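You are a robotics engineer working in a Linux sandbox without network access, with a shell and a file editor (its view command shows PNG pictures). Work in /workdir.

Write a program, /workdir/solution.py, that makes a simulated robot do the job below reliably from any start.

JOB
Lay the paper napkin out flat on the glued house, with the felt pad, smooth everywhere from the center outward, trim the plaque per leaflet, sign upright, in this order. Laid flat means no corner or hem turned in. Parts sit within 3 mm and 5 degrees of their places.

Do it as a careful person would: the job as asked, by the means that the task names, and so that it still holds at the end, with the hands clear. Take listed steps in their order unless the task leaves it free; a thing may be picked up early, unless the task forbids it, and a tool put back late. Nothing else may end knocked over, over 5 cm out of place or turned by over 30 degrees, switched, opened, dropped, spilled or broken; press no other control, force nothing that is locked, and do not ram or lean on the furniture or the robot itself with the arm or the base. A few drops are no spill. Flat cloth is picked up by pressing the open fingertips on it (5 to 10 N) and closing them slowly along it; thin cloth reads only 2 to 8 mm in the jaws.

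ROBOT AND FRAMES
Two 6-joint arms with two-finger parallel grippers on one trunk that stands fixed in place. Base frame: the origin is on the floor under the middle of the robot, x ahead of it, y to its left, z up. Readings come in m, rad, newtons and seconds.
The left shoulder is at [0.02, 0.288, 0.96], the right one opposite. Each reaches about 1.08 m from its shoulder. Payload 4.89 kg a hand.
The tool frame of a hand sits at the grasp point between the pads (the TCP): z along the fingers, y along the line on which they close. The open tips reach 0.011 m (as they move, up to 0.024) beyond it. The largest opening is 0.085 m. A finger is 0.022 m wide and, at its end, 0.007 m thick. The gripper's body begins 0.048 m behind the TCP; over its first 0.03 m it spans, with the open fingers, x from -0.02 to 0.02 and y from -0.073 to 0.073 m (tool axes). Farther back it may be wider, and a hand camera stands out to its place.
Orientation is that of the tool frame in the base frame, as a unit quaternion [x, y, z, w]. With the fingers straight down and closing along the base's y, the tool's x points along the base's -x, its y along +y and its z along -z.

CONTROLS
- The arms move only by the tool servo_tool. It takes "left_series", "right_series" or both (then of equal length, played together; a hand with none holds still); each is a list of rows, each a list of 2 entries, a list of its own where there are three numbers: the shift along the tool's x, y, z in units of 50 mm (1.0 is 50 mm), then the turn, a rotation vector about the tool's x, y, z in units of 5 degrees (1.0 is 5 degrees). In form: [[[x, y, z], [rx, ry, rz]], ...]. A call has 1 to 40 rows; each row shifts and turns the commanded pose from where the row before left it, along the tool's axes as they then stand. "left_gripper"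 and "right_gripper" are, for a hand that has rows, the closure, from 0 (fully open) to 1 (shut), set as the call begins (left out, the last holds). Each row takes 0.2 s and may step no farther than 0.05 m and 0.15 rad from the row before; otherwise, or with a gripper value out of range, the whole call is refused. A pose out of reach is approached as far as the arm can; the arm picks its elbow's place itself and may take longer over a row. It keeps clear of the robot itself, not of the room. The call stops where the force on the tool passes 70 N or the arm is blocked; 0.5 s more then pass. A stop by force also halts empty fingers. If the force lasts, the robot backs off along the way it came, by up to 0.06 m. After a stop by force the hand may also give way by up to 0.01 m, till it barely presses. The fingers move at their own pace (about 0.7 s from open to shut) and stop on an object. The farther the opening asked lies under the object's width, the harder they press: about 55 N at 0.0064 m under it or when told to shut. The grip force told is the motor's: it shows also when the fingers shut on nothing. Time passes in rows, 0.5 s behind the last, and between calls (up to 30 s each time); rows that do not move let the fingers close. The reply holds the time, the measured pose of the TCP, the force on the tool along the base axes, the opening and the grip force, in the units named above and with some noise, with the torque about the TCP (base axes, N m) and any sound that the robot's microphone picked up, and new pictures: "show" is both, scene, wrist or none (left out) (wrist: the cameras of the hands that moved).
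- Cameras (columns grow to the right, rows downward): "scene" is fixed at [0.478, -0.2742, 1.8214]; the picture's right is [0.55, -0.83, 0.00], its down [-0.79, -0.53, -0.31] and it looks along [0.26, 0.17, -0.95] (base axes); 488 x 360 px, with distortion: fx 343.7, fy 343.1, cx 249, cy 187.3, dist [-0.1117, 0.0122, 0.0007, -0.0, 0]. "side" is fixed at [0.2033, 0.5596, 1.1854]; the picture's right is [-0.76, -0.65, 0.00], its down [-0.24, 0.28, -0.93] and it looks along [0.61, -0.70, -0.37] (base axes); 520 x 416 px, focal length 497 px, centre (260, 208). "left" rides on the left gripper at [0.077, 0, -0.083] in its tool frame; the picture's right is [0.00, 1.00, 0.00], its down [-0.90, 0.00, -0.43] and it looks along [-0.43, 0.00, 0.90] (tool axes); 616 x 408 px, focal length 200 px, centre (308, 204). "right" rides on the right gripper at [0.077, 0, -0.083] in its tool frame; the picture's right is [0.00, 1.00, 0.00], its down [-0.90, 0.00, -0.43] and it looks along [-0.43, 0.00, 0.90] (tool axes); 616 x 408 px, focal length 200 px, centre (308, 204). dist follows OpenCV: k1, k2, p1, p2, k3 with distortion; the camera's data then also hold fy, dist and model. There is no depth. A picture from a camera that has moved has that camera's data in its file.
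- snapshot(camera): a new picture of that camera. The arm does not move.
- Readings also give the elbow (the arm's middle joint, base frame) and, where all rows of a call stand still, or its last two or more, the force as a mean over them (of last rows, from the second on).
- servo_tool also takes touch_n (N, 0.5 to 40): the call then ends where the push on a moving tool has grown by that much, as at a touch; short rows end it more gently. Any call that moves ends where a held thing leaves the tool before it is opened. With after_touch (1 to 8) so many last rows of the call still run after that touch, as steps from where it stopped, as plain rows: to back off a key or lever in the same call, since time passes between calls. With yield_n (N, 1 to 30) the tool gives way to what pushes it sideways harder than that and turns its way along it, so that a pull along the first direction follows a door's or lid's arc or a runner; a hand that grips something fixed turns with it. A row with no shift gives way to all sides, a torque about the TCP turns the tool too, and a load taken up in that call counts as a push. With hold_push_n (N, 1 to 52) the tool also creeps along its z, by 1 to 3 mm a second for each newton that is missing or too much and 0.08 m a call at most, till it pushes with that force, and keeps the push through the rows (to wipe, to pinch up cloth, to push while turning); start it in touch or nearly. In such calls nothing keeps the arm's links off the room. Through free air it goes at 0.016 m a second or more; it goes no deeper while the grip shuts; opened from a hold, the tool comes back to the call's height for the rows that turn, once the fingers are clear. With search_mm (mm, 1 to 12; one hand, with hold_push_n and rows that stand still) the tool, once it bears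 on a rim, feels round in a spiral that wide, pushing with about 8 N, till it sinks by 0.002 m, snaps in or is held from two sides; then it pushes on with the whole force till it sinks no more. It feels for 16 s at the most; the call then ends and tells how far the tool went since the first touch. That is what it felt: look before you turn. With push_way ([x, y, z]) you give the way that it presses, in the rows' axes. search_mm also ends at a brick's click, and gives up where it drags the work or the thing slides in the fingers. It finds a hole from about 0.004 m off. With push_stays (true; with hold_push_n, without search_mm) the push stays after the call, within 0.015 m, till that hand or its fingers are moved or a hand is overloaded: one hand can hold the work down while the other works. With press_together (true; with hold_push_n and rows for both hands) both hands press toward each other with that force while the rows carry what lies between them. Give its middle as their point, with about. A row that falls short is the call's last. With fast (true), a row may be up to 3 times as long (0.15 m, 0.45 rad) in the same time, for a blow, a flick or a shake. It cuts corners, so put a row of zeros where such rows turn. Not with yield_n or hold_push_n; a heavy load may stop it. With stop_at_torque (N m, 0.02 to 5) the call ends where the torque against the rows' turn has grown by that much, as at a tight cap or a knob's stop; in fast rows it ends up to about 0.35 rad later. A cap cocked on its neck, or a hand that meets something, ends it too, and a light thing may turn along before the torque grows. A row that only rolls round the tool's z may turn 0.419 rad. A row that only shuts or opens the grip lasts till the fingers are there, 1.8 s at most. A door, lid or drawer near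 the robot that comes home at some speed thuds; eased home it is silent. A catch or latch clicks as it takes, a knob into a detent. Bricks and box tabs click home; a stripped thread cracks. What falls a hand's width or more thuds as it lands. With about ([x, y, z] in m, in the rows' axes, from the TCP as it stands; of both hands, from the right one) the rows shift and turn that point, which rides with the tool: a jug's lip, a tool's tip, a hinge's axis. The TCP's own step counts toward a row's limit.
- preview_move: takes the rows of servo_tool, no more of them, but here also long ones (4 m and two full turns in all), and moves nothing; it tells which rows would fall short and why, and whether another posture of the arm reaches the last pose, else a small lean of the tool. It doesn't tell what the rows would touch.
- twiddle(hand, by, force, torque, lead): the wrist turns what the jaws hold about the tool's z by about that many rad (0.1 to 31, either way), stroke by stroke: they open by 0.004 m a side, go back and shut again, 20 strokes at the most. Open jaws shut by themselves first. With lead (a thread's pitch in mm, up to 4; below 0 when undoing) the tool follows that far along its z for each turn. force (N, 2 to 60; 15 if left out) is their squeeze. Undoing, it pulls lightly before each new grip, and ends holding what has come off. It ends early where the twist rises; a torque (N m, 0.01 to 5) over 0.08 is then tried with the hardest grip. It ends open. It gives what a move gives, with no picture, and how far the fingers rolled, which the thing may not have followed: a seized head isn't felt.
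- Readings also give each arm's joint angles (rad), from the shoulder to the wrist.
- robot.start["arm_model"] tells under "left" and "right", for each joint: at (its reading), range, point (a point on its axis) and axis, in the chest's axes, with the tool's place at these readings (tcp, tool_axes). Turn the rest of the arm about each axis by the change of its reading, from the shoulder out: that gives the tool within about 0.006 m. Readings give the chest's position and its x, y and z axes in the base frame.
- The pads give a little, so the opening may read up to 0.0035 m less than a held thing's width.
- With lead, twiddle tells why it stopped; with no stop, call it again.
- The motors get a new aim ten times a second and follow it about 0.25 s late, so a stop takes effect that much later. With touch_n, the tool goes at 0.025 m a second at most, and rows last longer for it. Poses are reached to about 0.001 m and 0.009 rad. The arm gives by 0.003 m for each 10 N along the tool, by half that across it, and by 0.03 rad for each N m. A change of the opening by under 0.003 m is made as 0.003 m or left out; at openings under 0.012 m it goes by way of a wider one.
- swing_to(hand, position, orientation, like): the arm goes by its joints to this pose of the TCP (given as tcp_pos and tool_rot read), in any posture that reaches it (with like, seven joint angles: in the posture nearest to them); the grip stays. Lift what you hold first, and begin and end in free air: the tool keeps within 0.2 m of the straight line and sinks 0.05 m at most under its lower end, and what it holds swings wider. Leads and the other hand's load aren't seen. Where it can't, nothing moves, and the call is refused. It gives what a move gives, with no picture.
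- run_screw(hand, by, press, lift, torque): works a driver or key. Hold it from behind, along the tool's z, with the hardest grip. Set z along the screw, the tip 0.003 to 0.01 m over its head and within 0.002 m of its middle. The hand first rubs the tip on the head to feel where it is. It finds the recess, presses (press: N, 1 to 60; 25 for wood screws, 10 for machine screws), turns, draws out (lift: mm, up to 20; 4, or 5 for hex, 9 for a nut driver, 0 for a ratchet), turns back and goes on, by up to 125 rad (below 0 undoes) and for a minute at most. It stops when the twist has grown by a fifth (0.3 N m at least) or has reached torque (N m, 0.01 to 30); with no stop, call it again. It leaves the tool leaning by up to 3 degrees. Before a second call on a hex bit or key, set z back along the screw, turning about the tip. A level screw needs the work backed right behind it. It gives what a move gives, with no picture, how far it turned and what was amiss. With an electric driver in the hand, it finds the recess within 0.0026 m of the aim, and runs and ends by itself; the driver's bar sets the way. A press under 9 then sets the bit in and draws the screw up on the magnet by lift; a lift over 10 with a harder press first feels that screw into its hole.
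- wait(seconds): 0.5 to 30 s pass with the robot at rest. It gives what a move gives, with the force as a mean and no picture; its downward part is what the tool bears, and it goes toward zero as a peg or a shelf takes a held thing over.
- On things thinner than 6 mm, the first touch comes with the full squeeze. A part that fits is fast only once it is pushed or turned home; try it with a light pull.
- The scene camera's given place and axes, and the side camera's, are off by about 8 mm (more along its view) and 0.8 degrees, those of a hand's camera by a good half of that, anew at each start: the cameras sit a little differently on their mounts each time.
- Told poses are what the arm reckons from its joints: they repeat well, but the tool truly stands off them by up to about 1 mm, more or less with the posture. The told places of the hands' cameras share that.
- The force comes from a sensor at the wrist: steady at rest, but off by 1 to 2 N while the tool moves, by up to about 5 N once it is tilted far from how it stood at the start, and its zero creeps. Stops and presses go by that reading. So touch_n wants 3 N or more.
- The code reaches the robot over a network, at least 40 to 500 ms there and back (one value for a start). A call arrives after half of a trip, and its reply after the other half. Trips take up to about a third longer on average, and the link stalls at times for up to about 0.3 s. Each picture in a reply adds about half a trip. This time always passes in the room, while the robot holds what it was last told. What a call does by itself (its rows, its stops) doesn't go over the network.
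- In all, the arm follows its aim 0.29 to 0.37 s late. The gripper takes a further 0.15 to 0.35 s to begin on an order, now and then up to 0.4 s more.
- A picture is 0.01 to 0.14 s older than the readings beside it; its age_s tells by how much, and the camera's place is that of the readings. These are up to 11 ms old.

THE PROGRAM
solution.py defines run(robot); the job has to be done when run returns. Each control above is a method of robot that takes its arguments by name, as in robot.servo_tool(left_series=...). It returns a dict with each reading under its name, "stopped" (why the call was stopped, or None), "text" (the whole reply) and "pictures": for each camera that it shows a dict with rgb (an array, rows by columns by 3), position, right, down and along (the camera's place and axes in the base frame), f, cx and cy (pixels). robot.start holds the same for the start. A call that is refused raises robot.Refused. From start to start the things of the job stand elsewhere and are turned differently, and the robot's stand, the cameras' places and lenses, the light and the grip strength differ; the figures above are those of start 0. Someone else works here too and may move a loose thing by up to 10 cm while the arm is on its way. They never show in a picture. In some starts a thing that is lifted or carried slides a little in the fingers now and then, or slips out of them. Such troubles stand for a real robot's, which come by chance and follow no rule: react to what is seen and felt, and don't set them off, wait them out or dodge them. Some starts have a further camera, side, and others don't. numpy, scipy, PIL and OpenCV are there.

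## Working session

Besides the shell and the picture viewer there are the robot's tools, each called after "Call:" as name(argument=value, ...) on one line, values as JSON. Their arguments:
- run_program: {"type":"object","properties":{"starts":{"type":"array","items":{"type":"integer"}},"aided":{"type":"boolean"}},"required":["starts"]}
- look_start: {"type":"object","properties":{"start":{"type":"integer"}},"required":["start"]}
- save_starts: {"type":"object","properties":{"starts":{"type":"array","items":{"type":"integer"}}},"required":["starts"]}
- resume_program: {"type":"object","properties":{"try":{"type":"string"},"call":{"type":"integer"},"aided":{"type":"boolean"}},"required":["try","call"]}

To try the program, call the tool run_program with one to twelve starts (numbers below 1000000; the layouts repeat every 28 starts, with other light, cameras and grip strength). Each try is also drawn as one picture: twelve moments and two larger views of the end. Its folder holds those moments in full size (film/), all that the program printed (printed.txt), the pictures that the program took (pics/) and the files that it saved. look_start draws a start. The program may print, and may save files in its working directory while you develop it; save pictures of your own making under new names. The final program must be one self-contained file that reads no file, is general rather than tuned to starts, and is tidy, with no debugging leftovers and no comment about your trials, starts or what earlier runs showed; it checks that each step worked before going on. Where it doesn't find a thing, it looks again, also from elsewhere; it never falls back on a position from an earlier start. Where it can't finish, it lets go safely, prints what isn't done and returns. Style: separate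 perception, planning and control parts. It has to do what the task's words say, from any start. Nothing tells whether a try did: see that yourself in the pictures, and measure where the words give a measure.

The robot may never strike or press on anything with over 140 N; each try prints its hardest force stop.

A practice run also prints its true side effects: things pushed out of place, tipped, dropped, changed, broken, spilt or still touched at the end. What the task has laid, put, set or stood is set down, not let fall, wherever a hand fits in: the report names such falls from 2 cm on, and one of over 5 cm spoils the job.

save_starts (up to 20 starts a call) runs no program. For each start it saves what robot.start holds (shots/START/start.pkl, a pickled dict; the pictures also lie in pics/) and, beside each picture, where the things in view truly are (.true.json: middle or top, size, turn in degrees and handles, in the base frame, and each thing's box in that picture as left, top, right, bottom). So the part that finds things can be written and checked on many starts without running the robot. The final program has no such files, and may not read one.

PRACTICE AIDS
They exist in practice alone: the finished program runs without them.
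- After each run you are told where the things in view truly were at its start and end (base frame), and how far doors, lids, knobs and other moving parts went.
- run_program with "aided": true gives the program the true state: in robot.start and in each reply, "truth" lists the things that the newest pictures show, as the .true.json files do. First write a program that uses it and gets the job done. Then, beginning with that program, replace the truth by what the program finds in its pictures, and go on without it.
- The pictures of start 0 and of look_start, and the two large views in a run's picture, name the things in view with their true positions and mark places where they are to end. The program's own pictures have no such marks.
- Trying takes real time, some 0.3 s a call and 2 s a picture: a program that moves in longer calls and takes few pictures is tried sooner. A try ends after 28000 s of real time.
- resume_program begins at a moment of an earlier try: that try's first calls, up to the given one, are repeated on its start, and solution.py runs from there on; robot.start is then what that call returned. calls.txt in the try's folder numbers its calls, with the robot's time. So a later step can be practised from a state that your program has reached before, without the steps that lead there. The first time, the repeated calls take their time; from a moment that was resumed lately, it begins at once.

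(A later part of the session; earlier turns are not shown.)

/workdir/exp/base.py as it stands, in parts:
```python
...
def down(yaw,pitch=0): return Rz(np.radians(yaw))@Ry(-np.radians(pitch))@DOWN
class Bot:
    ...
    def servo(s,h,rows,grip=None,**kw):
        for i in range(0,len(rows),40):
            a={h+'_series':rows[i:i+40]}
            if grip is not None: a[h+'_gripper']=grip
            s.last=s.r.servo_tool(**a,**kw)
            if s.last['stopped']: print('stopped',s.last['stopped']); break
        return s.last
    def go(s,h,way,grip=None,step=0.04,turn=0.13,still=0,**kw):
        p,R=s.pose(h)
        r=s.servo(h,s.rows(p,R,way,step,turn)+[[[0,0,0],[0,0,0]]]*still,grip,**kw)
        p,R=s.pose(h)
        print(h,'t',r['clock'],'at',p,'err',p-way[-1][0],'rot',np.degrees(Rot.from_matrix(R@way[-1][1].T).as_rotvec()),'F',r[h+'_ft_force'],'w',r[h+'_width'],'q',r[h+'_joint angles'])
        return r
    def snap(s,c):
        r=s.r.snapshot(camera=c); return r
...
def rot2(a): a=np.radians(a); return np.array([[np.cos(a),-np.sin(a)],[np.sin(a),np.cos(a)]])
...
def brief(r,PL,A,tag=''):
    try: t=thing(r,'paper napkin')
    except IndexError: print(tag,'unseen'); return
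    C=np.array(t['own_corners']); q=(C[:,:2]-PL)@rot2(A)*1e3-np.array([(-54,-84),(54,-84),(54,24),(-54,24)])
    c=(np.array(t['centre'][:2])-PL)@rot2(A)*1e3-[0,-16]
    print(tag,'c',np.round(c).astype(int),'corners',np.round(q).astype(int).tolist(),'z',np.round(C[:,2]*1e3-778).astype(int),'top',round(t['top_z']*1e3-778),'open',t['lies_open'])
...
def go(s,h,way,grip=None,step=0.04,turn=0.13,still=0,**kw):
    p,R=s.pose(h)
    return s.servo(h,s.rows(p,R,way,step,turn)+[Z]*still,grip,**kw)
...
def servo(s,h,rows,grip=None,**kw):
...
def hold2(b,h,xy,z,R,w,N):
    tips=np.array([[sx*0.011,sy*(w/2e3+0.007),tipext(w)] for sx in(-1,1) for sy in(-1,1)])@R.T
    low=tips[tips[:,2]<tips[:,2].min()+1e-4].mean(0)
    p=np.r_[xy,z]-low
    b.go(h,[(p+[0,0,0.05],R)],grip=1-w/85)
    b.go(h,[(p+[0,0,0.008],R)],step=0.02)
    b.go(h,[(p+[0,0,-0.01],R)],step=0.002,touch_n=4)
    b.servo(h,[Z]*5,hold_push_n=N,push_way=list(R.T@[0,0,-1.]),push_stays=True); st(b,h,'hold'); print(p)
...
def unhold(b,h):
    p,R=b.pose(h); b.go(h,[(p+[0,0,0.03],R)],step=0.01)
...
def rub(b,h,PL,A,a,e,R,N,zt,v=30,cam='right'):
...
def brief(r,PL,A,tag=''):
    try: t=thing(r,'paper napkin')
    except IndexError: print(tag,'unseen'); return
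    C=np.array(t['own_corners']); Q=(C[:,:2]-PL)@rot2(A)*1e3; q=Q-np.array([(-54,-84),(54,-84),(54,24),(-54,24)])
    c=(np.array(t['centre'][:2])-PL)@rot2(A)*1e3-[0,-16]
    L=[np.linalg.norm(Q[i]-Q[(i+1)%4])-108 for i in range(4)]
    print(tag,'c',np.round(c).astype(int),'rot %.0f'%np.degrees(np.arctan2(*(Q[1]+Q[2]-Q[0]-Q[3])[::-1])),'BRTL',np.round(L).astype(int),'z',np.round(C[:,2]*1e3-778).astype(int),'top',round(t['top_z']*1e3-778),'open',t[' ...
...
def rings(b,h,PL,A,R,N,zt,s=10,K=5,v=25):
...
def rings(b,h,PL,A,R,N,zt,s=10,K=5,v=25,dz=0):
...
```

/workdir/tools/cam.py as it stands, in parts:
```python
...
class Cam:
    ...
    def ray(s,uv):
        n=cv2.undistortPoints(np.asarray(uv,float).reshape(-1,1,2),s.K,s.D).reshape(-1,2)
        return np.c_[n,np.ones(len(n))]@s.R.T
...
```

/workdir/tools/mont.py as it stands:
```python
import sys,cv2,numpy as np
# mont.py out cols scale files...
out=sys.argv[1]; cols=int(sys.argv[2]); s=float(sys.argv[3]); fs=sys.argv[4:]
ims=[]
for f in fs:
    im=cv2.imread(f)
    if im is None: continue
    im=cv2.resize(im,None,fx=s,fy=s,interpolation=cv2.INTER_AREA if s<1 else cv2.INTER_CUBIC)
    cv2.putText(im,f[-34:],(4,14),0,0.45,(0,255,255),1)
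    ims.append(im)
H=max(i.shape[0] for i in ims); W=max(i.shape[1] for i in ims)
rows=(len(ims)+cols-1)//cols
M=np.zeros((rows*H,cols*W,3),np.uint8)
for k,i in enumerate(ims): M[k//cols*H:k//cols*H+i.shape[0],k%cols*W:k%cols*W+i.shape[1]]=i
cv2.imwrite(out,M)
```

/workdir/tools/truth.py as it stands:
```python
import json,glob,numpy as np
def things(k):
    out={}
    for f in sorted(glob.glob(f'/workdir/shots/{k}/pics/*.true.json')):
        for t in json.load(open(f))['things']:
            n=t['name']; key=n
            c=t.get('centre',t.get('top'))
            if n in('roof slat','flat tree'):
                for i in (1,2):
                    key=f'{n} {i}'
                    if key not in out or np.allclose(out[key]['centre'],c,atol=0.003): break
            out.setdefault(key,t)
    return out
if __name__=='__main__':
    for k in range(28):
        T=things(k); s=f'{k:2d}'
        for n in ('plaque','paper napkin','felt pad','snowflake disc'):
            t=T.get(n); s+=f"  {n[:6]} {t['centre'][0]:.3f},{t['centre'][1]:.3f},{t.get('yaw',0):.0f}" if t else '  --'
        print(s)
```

View /workdir/v/a.png

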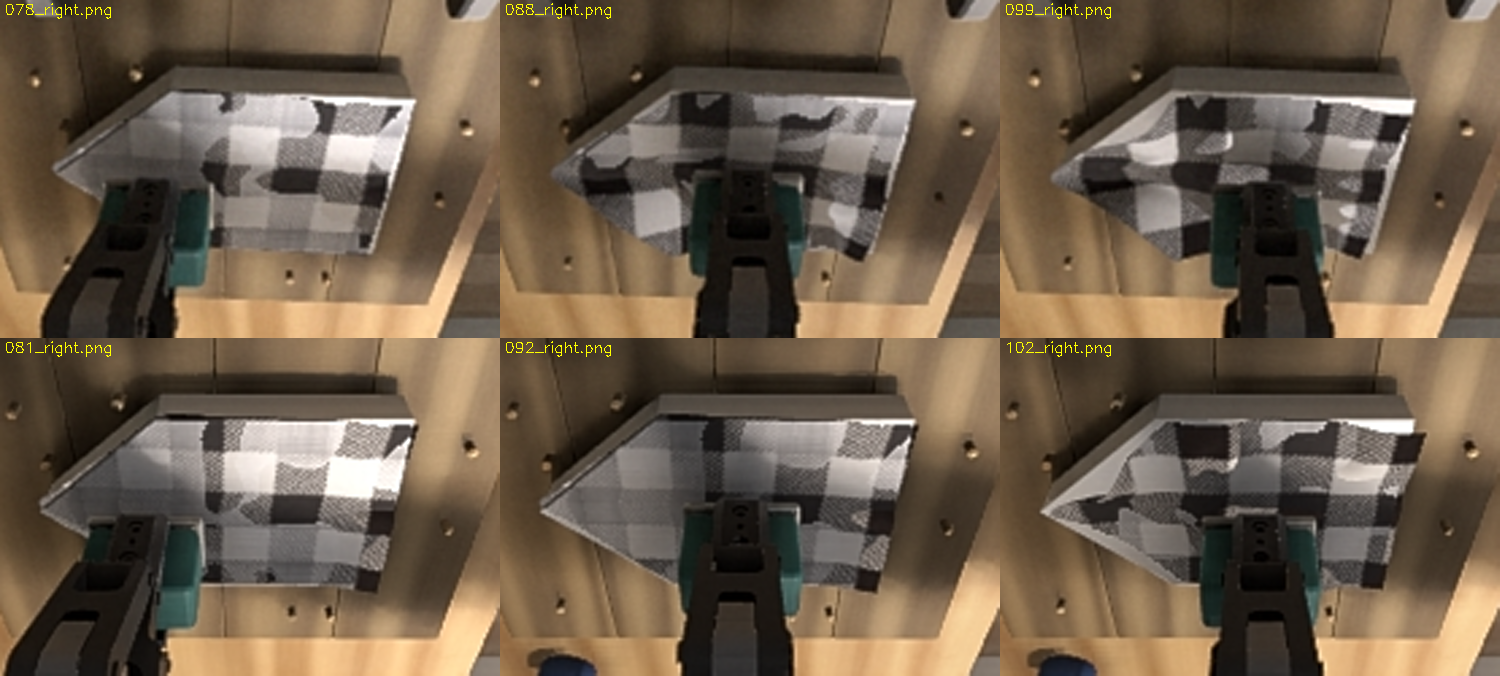

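```bash
cd /workdir; cat > exp/e32.py <<'EOF'
def run(robot):
    b=Bot(robot); h='left'; b.servo(h,[Z])
    PL,A=np.array([0.765,0.012]),-92; R=down(A+90)
    rings(b,h,PL,A,R,4,0.8055,s=S,K=6)
S=2.5
EOF
cat exp/base.py exp/e32.py > solution.py
```

```text
(no output)
```

Call:
resume_program(try="043_start5", call=62, aided=true)

```text
start 5: the program ran to its end; ended at 350 s after 217 calls; force stops 0; side effects: none; picture: runs/044_start5/film.png
truly, at the start (base frame, m): paper napkin middle [0.732, 0.222, 0.741], its own corners [[0.664, 0.276, 0.74], [0.664, 0.168, 0.74], [0.772, 0.168, 0.74], [0.773, 0.276, 0.741]], 100% lying open; glued house top [0.753, 0.012, 0.778], turned -92.0 degrees; felt pad middle [0.85, 0.346, 0.759], turned 143.0 degrees; plaque middle [0.765, 0.012, 0.759], turned -92.0 degrees; roof slat middle [0.633, -0.208, 0.756], turned -87.0 degrees; roof slat middle [0.778, -0.456, 0.756], turned -169.0 degrees; chimney middle [0.709, -0.346, 0.755], turned -44.0 degrees; flat tree middle [0.773, -0.193, 0.753], turned -178.0 degrees; flat tree middle [0.883, -0.365, 0.753], turned 95.0 degrees; star middle [0.885, -0.197, 0.75], turned -171.0 degrees; snowflake disc middle [0.726, 0.334, 0.75], turned 167.0 degrees; noel sign middle [0.692, -0.2, 0.75], turned -87.0 degrees; gold tree middle [0.677, 0.407, 0.772], turned 180.0 degrees; tiny house middle [0.677, 0.475, 0.773], turned -84.0 degrees
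truly, at the end (base frame, m): paper napkin middle [0.75, 0.012, 0.779], its own corners [[0.685, 0.07, 0.782], [0.679, -0.036, 0.778], [0.786, -0.044, 0.779], [0.794, 0.063, 0.779]], 100% lying open; glued house top [0.753, 0.012, 0.778], turned -92.0 degrees; felt pad middle [0.794, 0.044, 0.813], turned 178.0 degrees; plaque middle [0.765, 0.012, 0.759], turned -92.0 degrees; roof slat middle [0.633, -0.208, 0.756], turned -87.0 degrees; roof slat middle [0.778, -0.456, 0.756], turned -169.0 degrees; chimney middle [0.709, -0.346, 0.755], turned -44.0 degrees; flat tree middle [0.773, -0.193, 0.753], turned -178.0 degrees; flat tree middle [0.883, -0.365, 0.753], turned 95.0 degrees; star middle [0.885, -0.197, 0.75], turned -171.0 degrees; snowflake disc middle [0.726, 0.334, 0.75], turned 167.0 degrees; noel sign middle [0.692, -0.2, 0.75], turned -87.0 degrees; leaflet middle [1.11, -0.057, 0.873], turned -77.0 degrees; gold tree middle [0.677, 0.407, 0.772], turned 180.0 degrees; tiny house middle [0.677, 0.475, 0.773], turned -84.0 degrees
0 [-2, -1, -1, 1] t5 [-2, -1, -1, 1] t5 [-2, -1, -1, 1] t5 [-2, -1, -1, 1] t5 [1. 1.]
1 [-2, -1, -1, 1] t5 [-2, -1, -1, 1] t5 [-2, -1, -1, 1] t5 [-2, -1, -1, 1] t5 [1. 1.]
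2 [-2, -1, -1, 1] t5 [-2, -1, -1, 1] t6 [-2, -1, -1, 1] t6 [-2, -1, -1, 0] t6 [1. 1.]
3 [-2, -1, -1, 0] t6 [-2, -1, -1, 0] t6 [-2, -1, -1, 0] t6 [-2, -1, -1, 0] t6 [1. 1.]
4 [-2, -1, -1, 0] t6 [-2, -1, -1, 0] t6 [-2, -1, -1, 0] t6 [-2, -1, -1, 1] t6 [1. 1.]
5 [-2, -1, -1, 1] t5 [-2, -1, -1, 1] t5 [-2, -1, -1, 1] t5 [-2, -1, -1, 1] t5 [1. 1.]
```

```bash
cd /workdir; cat > exp/e33.py <<'EOF'
def run(robot):
    b=Bot(robot); h='left'; b.servo(h,[Z])
    PL,A=np.array([0.765,0.012]),-92; R=down(A+90)
    b.go(h,[([PL[0],PL[1]+0.05,0.84],R)],step=0.02)
    hold2(b,'right',PL+rot2(A)@[0.028,-0.020],0.778,down(A,-55),50,6)
    brief(b.snap('right'),PL,A,'held')
    for a,e in (((-5,-13),(-42,-13)),((-5,-13),(-42,-61)),((-5,-13),(-33,30)),((-5,-13),(-10,55)),((-5,-13),(-10,-61))):
        if not rub(b,h,PL,A,a,e,R,3,0.8055,v=20): break
    unhold(b,'right'); brief(b.snap('right'),PL,A,'free')
EOF
cat exp/base.py exp/e33.py > solution.py
```

```text
(no output)
```

Call:
resume_program(try="043_start5", call=62, aided=true)

```text
start 5: the program ran to its end; ended at 149 s after 37 calls; force stops 1, the hardest at 73 N; side effects: none; picture: runs/045_start5/film.png
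truly, at the start (base frame, m): paper napkin middle [0.732, 0.222, 0.741], its own corners [[0.664, 0.276, 0.74], [0.664, 0.168, 0.74], [0.772, 0.168, 0.74], [0.773, 0.276, 0.741]], 100% lying open; glued house top [0.753, 0.012, 0.778], turned -92.0 degrees; felt pad middle [0.85, 0.346, 0.759], turned 143.0 degrees; plaque middle [0.765, 0.012, 0.759], turned -92.0 degrees; roof slat middle [0.633, -0.208, 0.756], turned -87.0 degrees; roof slat middle [0.778, -0.456, 0.756], turned -169.0 degrees; chimney middle [0.709, -0.346, 0.755], turned -44.0 degrees; flat tree middle [0.773, -0.193, 0.753], turned -178.0 degrees; flat tree middle [0.883, -0.365, 0.753], turned 95.0 degrees; star middle [0.885, -0.197, 0.75], turned -171.0 degrees; snowflake disc middle [0.726, 0.334, 0.75], turned 167.0 degrees; noel sign middle [0.692, -0.2, 0.75], turned -87.0 degrees; gold tree middle [0.677, 0.407, 0.772], turned 180.0 degrees; tiny house middle [0.677, 0.475, 0.773], turned -84.0 degrees
truly, at the end (base frame, m): paper napkin middle [0.766, 0.008, 0.781], its own corners [[0.705, 0.06, 0.789], [0.706, -0.042, 0.79], [0.791, -0.04, 0.789], [0.809, 0.054, 0.785]], 83% lying open; glued house top [0.753, 0.012, 0.778], turned -92.0 degrees; felt pad middle [0.786, 0.011, 0.798], turned -180.0 degrees; plaque middle [0.765, 0.012, 0.759], turned -92.0 degrees; roof slat middle [0.633, -0.208, 0.756], turned -87.0 degrees; roof slat middle [0.778, -0.456, 0.756], turned -169.0 degrees; chimney middle [0.709, -0.346, 0.755], turned -44.0 degrees; flat tree middle [0.773, -0.193, 0.753], turned -178.0 degrees; flat tree middle [0.883, -0.365, 0.753], turned 95.0 degrees; star middle [0.885, -0.197, 0.75], turned -171.0 degrees; snowflake disc middle [0.726, 0.334, 0.75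], turned 167.0 degrees; noel sign middle [0.692, -0.2, 0.75], turned -87.0 degrees; leaflet middle [1.11, -0.057, 0.873], turned -77.0 degrees; gold tree middle [0.677, 0.407, 0.772], turned 180.0 degrees
hold 108.0 [0.7435, -0.0263, 0.7997] F [-0.8, 1.7, 6.2] T [-0.01, 0.12, 0.03] w 0.0504 0.6 None []
[ 0.7437 -0.026   0.7989]
held c [1 1] rot -1 BRTL [-2  0 -1  1] z [1 0 1 0] top 5 open 1.0
(-5, -13)>(-42, -13) N3 F[0.0, 0.0, 0.1] went[ 1.1 37.  -0.3] c [1 1] rot -1 BRTL [-2  0 -1  1] z [1 1 1 0] top 5 open 1.0
(-5, -13)>(-42, -61) N3 F[2.1, -1.2, 3.0] went[-46.1  39.4   0.1] c [1 1] rot -2 BRTL [-2  0 -1  0] z [0 1 1 0] top 5 open 1.0
(-5, -13)>(-33, 30) N3 F[-0.4, -0.9, 3.2] went[43.6 27.5 -0.1] c [1 1] rot -2 BRTL [-2  0 -1  0] z [0 1 3 0] top 5 open 1.0
stopped stopped in row 16 (left hand): the force on the tool passed its limit at 73 N (the readings are from after the stop) (hand on the other arm); the commanded pose is now the measured one
(-5, -13)>(-10, 55) N3 F[-5.5, 8.2, 0.8] went[32.4 -3.   0.2] c [ 3 17] rot -3 BRTL [ -8 -23 -11  -4] z [12 16  9  8] top 16 open 0.83
stopped stopped in row 3 (right hand): the held thing left the tool; the commanded pose is now the measured one
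free c [ 4 17] rot -3 BRTL [ -6 -23 -12  -4] z [11 12 11  7] top 15 open 0.83
```

```bash
cd /workdir; ls runs/045_start5/film | tr '\n' ' '; python3 -c "
import cv2
im=cv2.imread('runs/045_start5/film.png');print(im.shape)"; python3 tools/mont.py v/a.png 2 1.0 runs/043_start5/pics/088_right.png runs/045_start5/film/$(ls runs/045_start5/film | grep png | sed -n 8p) start0/pics/000_side.png start0/pics/000_right.png
```

```text
00_99s.png 01_106s.png 02_106s.png 03_112s.png 04_118s.png 05_126s.png 06_126s.png 07_133s.png 08_141s.png 09_149s.png 10_149s.png 11_149s.png (1000, 1280, 3)
```

View /workdir/v/a.png

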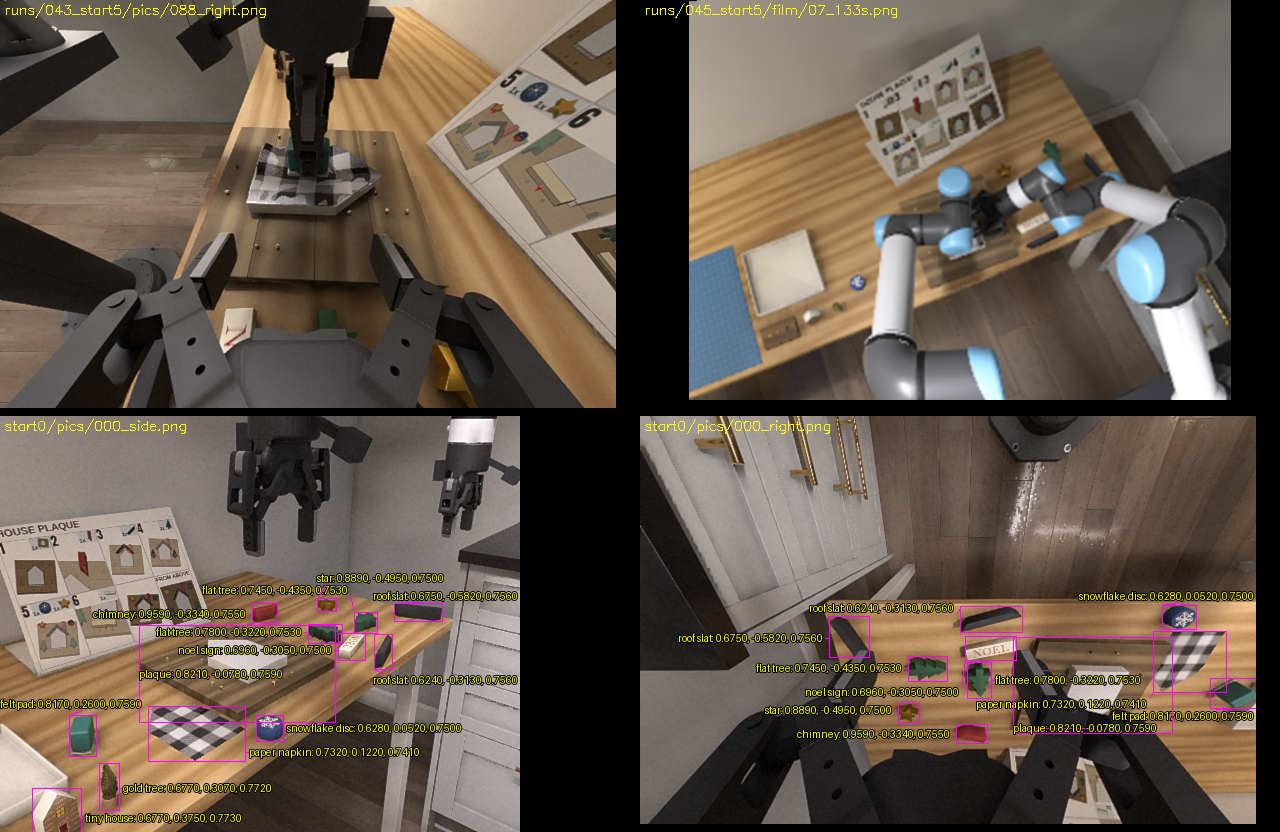

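```bash
cd /workdir; python3 - <<'EOF'
import sys; sys.path.insert(0,'tools')
from cam import *
from truth import things
c=Cam('runs/043_start5/pics/088_right.png')
# left tcp approx: centre of house, z=0.8055+0.017
tcp=np.array([0.753,0.012,0.8215])
for n,uv in dict(camA=(176,30),camB=(205,71),camC=(232,42),box1=(380,78),box2=(392,8),box3=(352,70),body1=(262,30),body2=(272,48),tipL=(302,160),tipR=(322,160)).items():
    r=c.ray([uv])[0]; out=[]
    for dy in (0,-0.018):
        p=c.p+r*(tcp[1]+dy-c.p[1])/r[1]; out.append(np.round((p-tcp)*1e3))
    print(n,*out)
for k in range(28):
    T=things(k); p=T['plaque']; n=T['paper napkin']; f=T['felt pad']
    print(k,p['centre'][:2],p['yaw'],'nap',n['centre'][:2],'pad',f['centre'][:2])
EOF
```

```text
camA [-99.   0. 103.] [-90. -18. 107.]
camB [-89.   0.  77.] [-81. -18.  83.]
camC [-60.   0.  96.] [-55. -18. 101.]
box1 [59.  0. 72.] [ 53. -18.  79.]
box2 [ 54.   0. 115.] [ 49. -18. 118.]
box3 [34.  0. 78.] [ 30. -18.  84.]
body1 [-36.   0. 103.] [-33. -18. 107.]
body2 [-31.   0.  93.] [-28. -18.  98.]
tipL [-10.   0. -19.] [ -9. -18.  -4.]
tipR [ 15.   0. -19.] [ 13. -18.  -4.]
0 [0.821, -0.078] -92.0 nap [0.732, 0.122] pad [0.817, 0.26]
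1 [0.805, -0.002] -95.0 nap [0.732, 0.222] pad [0.857, 0.266]
2 [0.861, 0.017] 2.0 nap [0.732, 0.222] pad [0.896, 0.276]
3 [0.777, 0.014] -89.0 nap [0.732, 0.222] pad [0.902, 0.368]
4 [0.809, -0.002] -91.0 nap [0.732, 0.222] pad [0.797, 0.327]
5 [0.765, 0.012] -92.0 nap [0.732, 0.222] pad [0.85, 0.346]
6 [0.792, 0.02] -91.0 nap [0.732, 0.222] pad [0.873, 0.216]
7 [0.832, -0.108] 2.0 nap [0.782, 0.122] pad [0.816, 0.245]
8 [0.787, 0.0] -90.0 nap [0.732, 0.222] pad [0.786, 0.362]
9 [0.853, -0.001] 176.0 nap [0.732, 0.222] pad [0.762, 0.322]
10 [0.829, -0.006] 86.0 nap [0.732, 0.222] pad [0.863, 0.243]
11 [0.793, -0.044] -89.0 nap [0.732, 0.172] pad [0.904, 0.295]
12 [0.796, 0.005] -94.0 nap [0.732, 0.222] pad [0.86, 0.344]
13 [0.782, 0.014] -86.0 nap [0.732, 0.222] pad [0.667, 0.341]
14 [0.842, -0.03] -88.0 nap [0.782, 0.172] pad [0.894, 0.315]
15 [0.856, -0.041] -90.0 nap [0.782, 0.172] pad [0.951, 0.247]
16 [0.792, 0.024] -90.0 nap [0.732, 0.222] pad [0.78, 0.349]
17 [0.768, -0.032] -86.0 nap [0.732, 0.172] pad [0.832, 0.247]
18 [0.786, 0.001] -92.0 nap [0.732, 0.222] pad [0.903, 0.237]
19 [0.82, 0.004] -89.0 nap [0.732, 0.222] pad [0.906, 0.236]
20 [0.817, 0.014] -90.0 nap [0.732, 0.222] pad [0.9, 0.327]
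21 [0.799, 0.011] 85.0 nap [0.732, 0.222] pad [0.741, 0.332]
22 [0.78, 0.007] -90.0 nap [0.732, 0.222] pad [0.633, 0.206]
23 [0.8, -0.003] -85.0 nap [0.732, 0.222] pad [0.89, 0.228]
24 [0.785, -0.036] -85.0 nap [0.732, 0.172] pad [0.862, 0.278]
25 [0.853, -0.041] -90.0 nap [0.732, 0.172] pad [0.719, 0.279]
26 [0.824, -0.006] -88.0 nap [0.732, 0.222] pad [0.932, 0.184]
27 [0.798, -0.004] -95.0 nap [0.732, 0.222] pad [0.889, 0.345]
```

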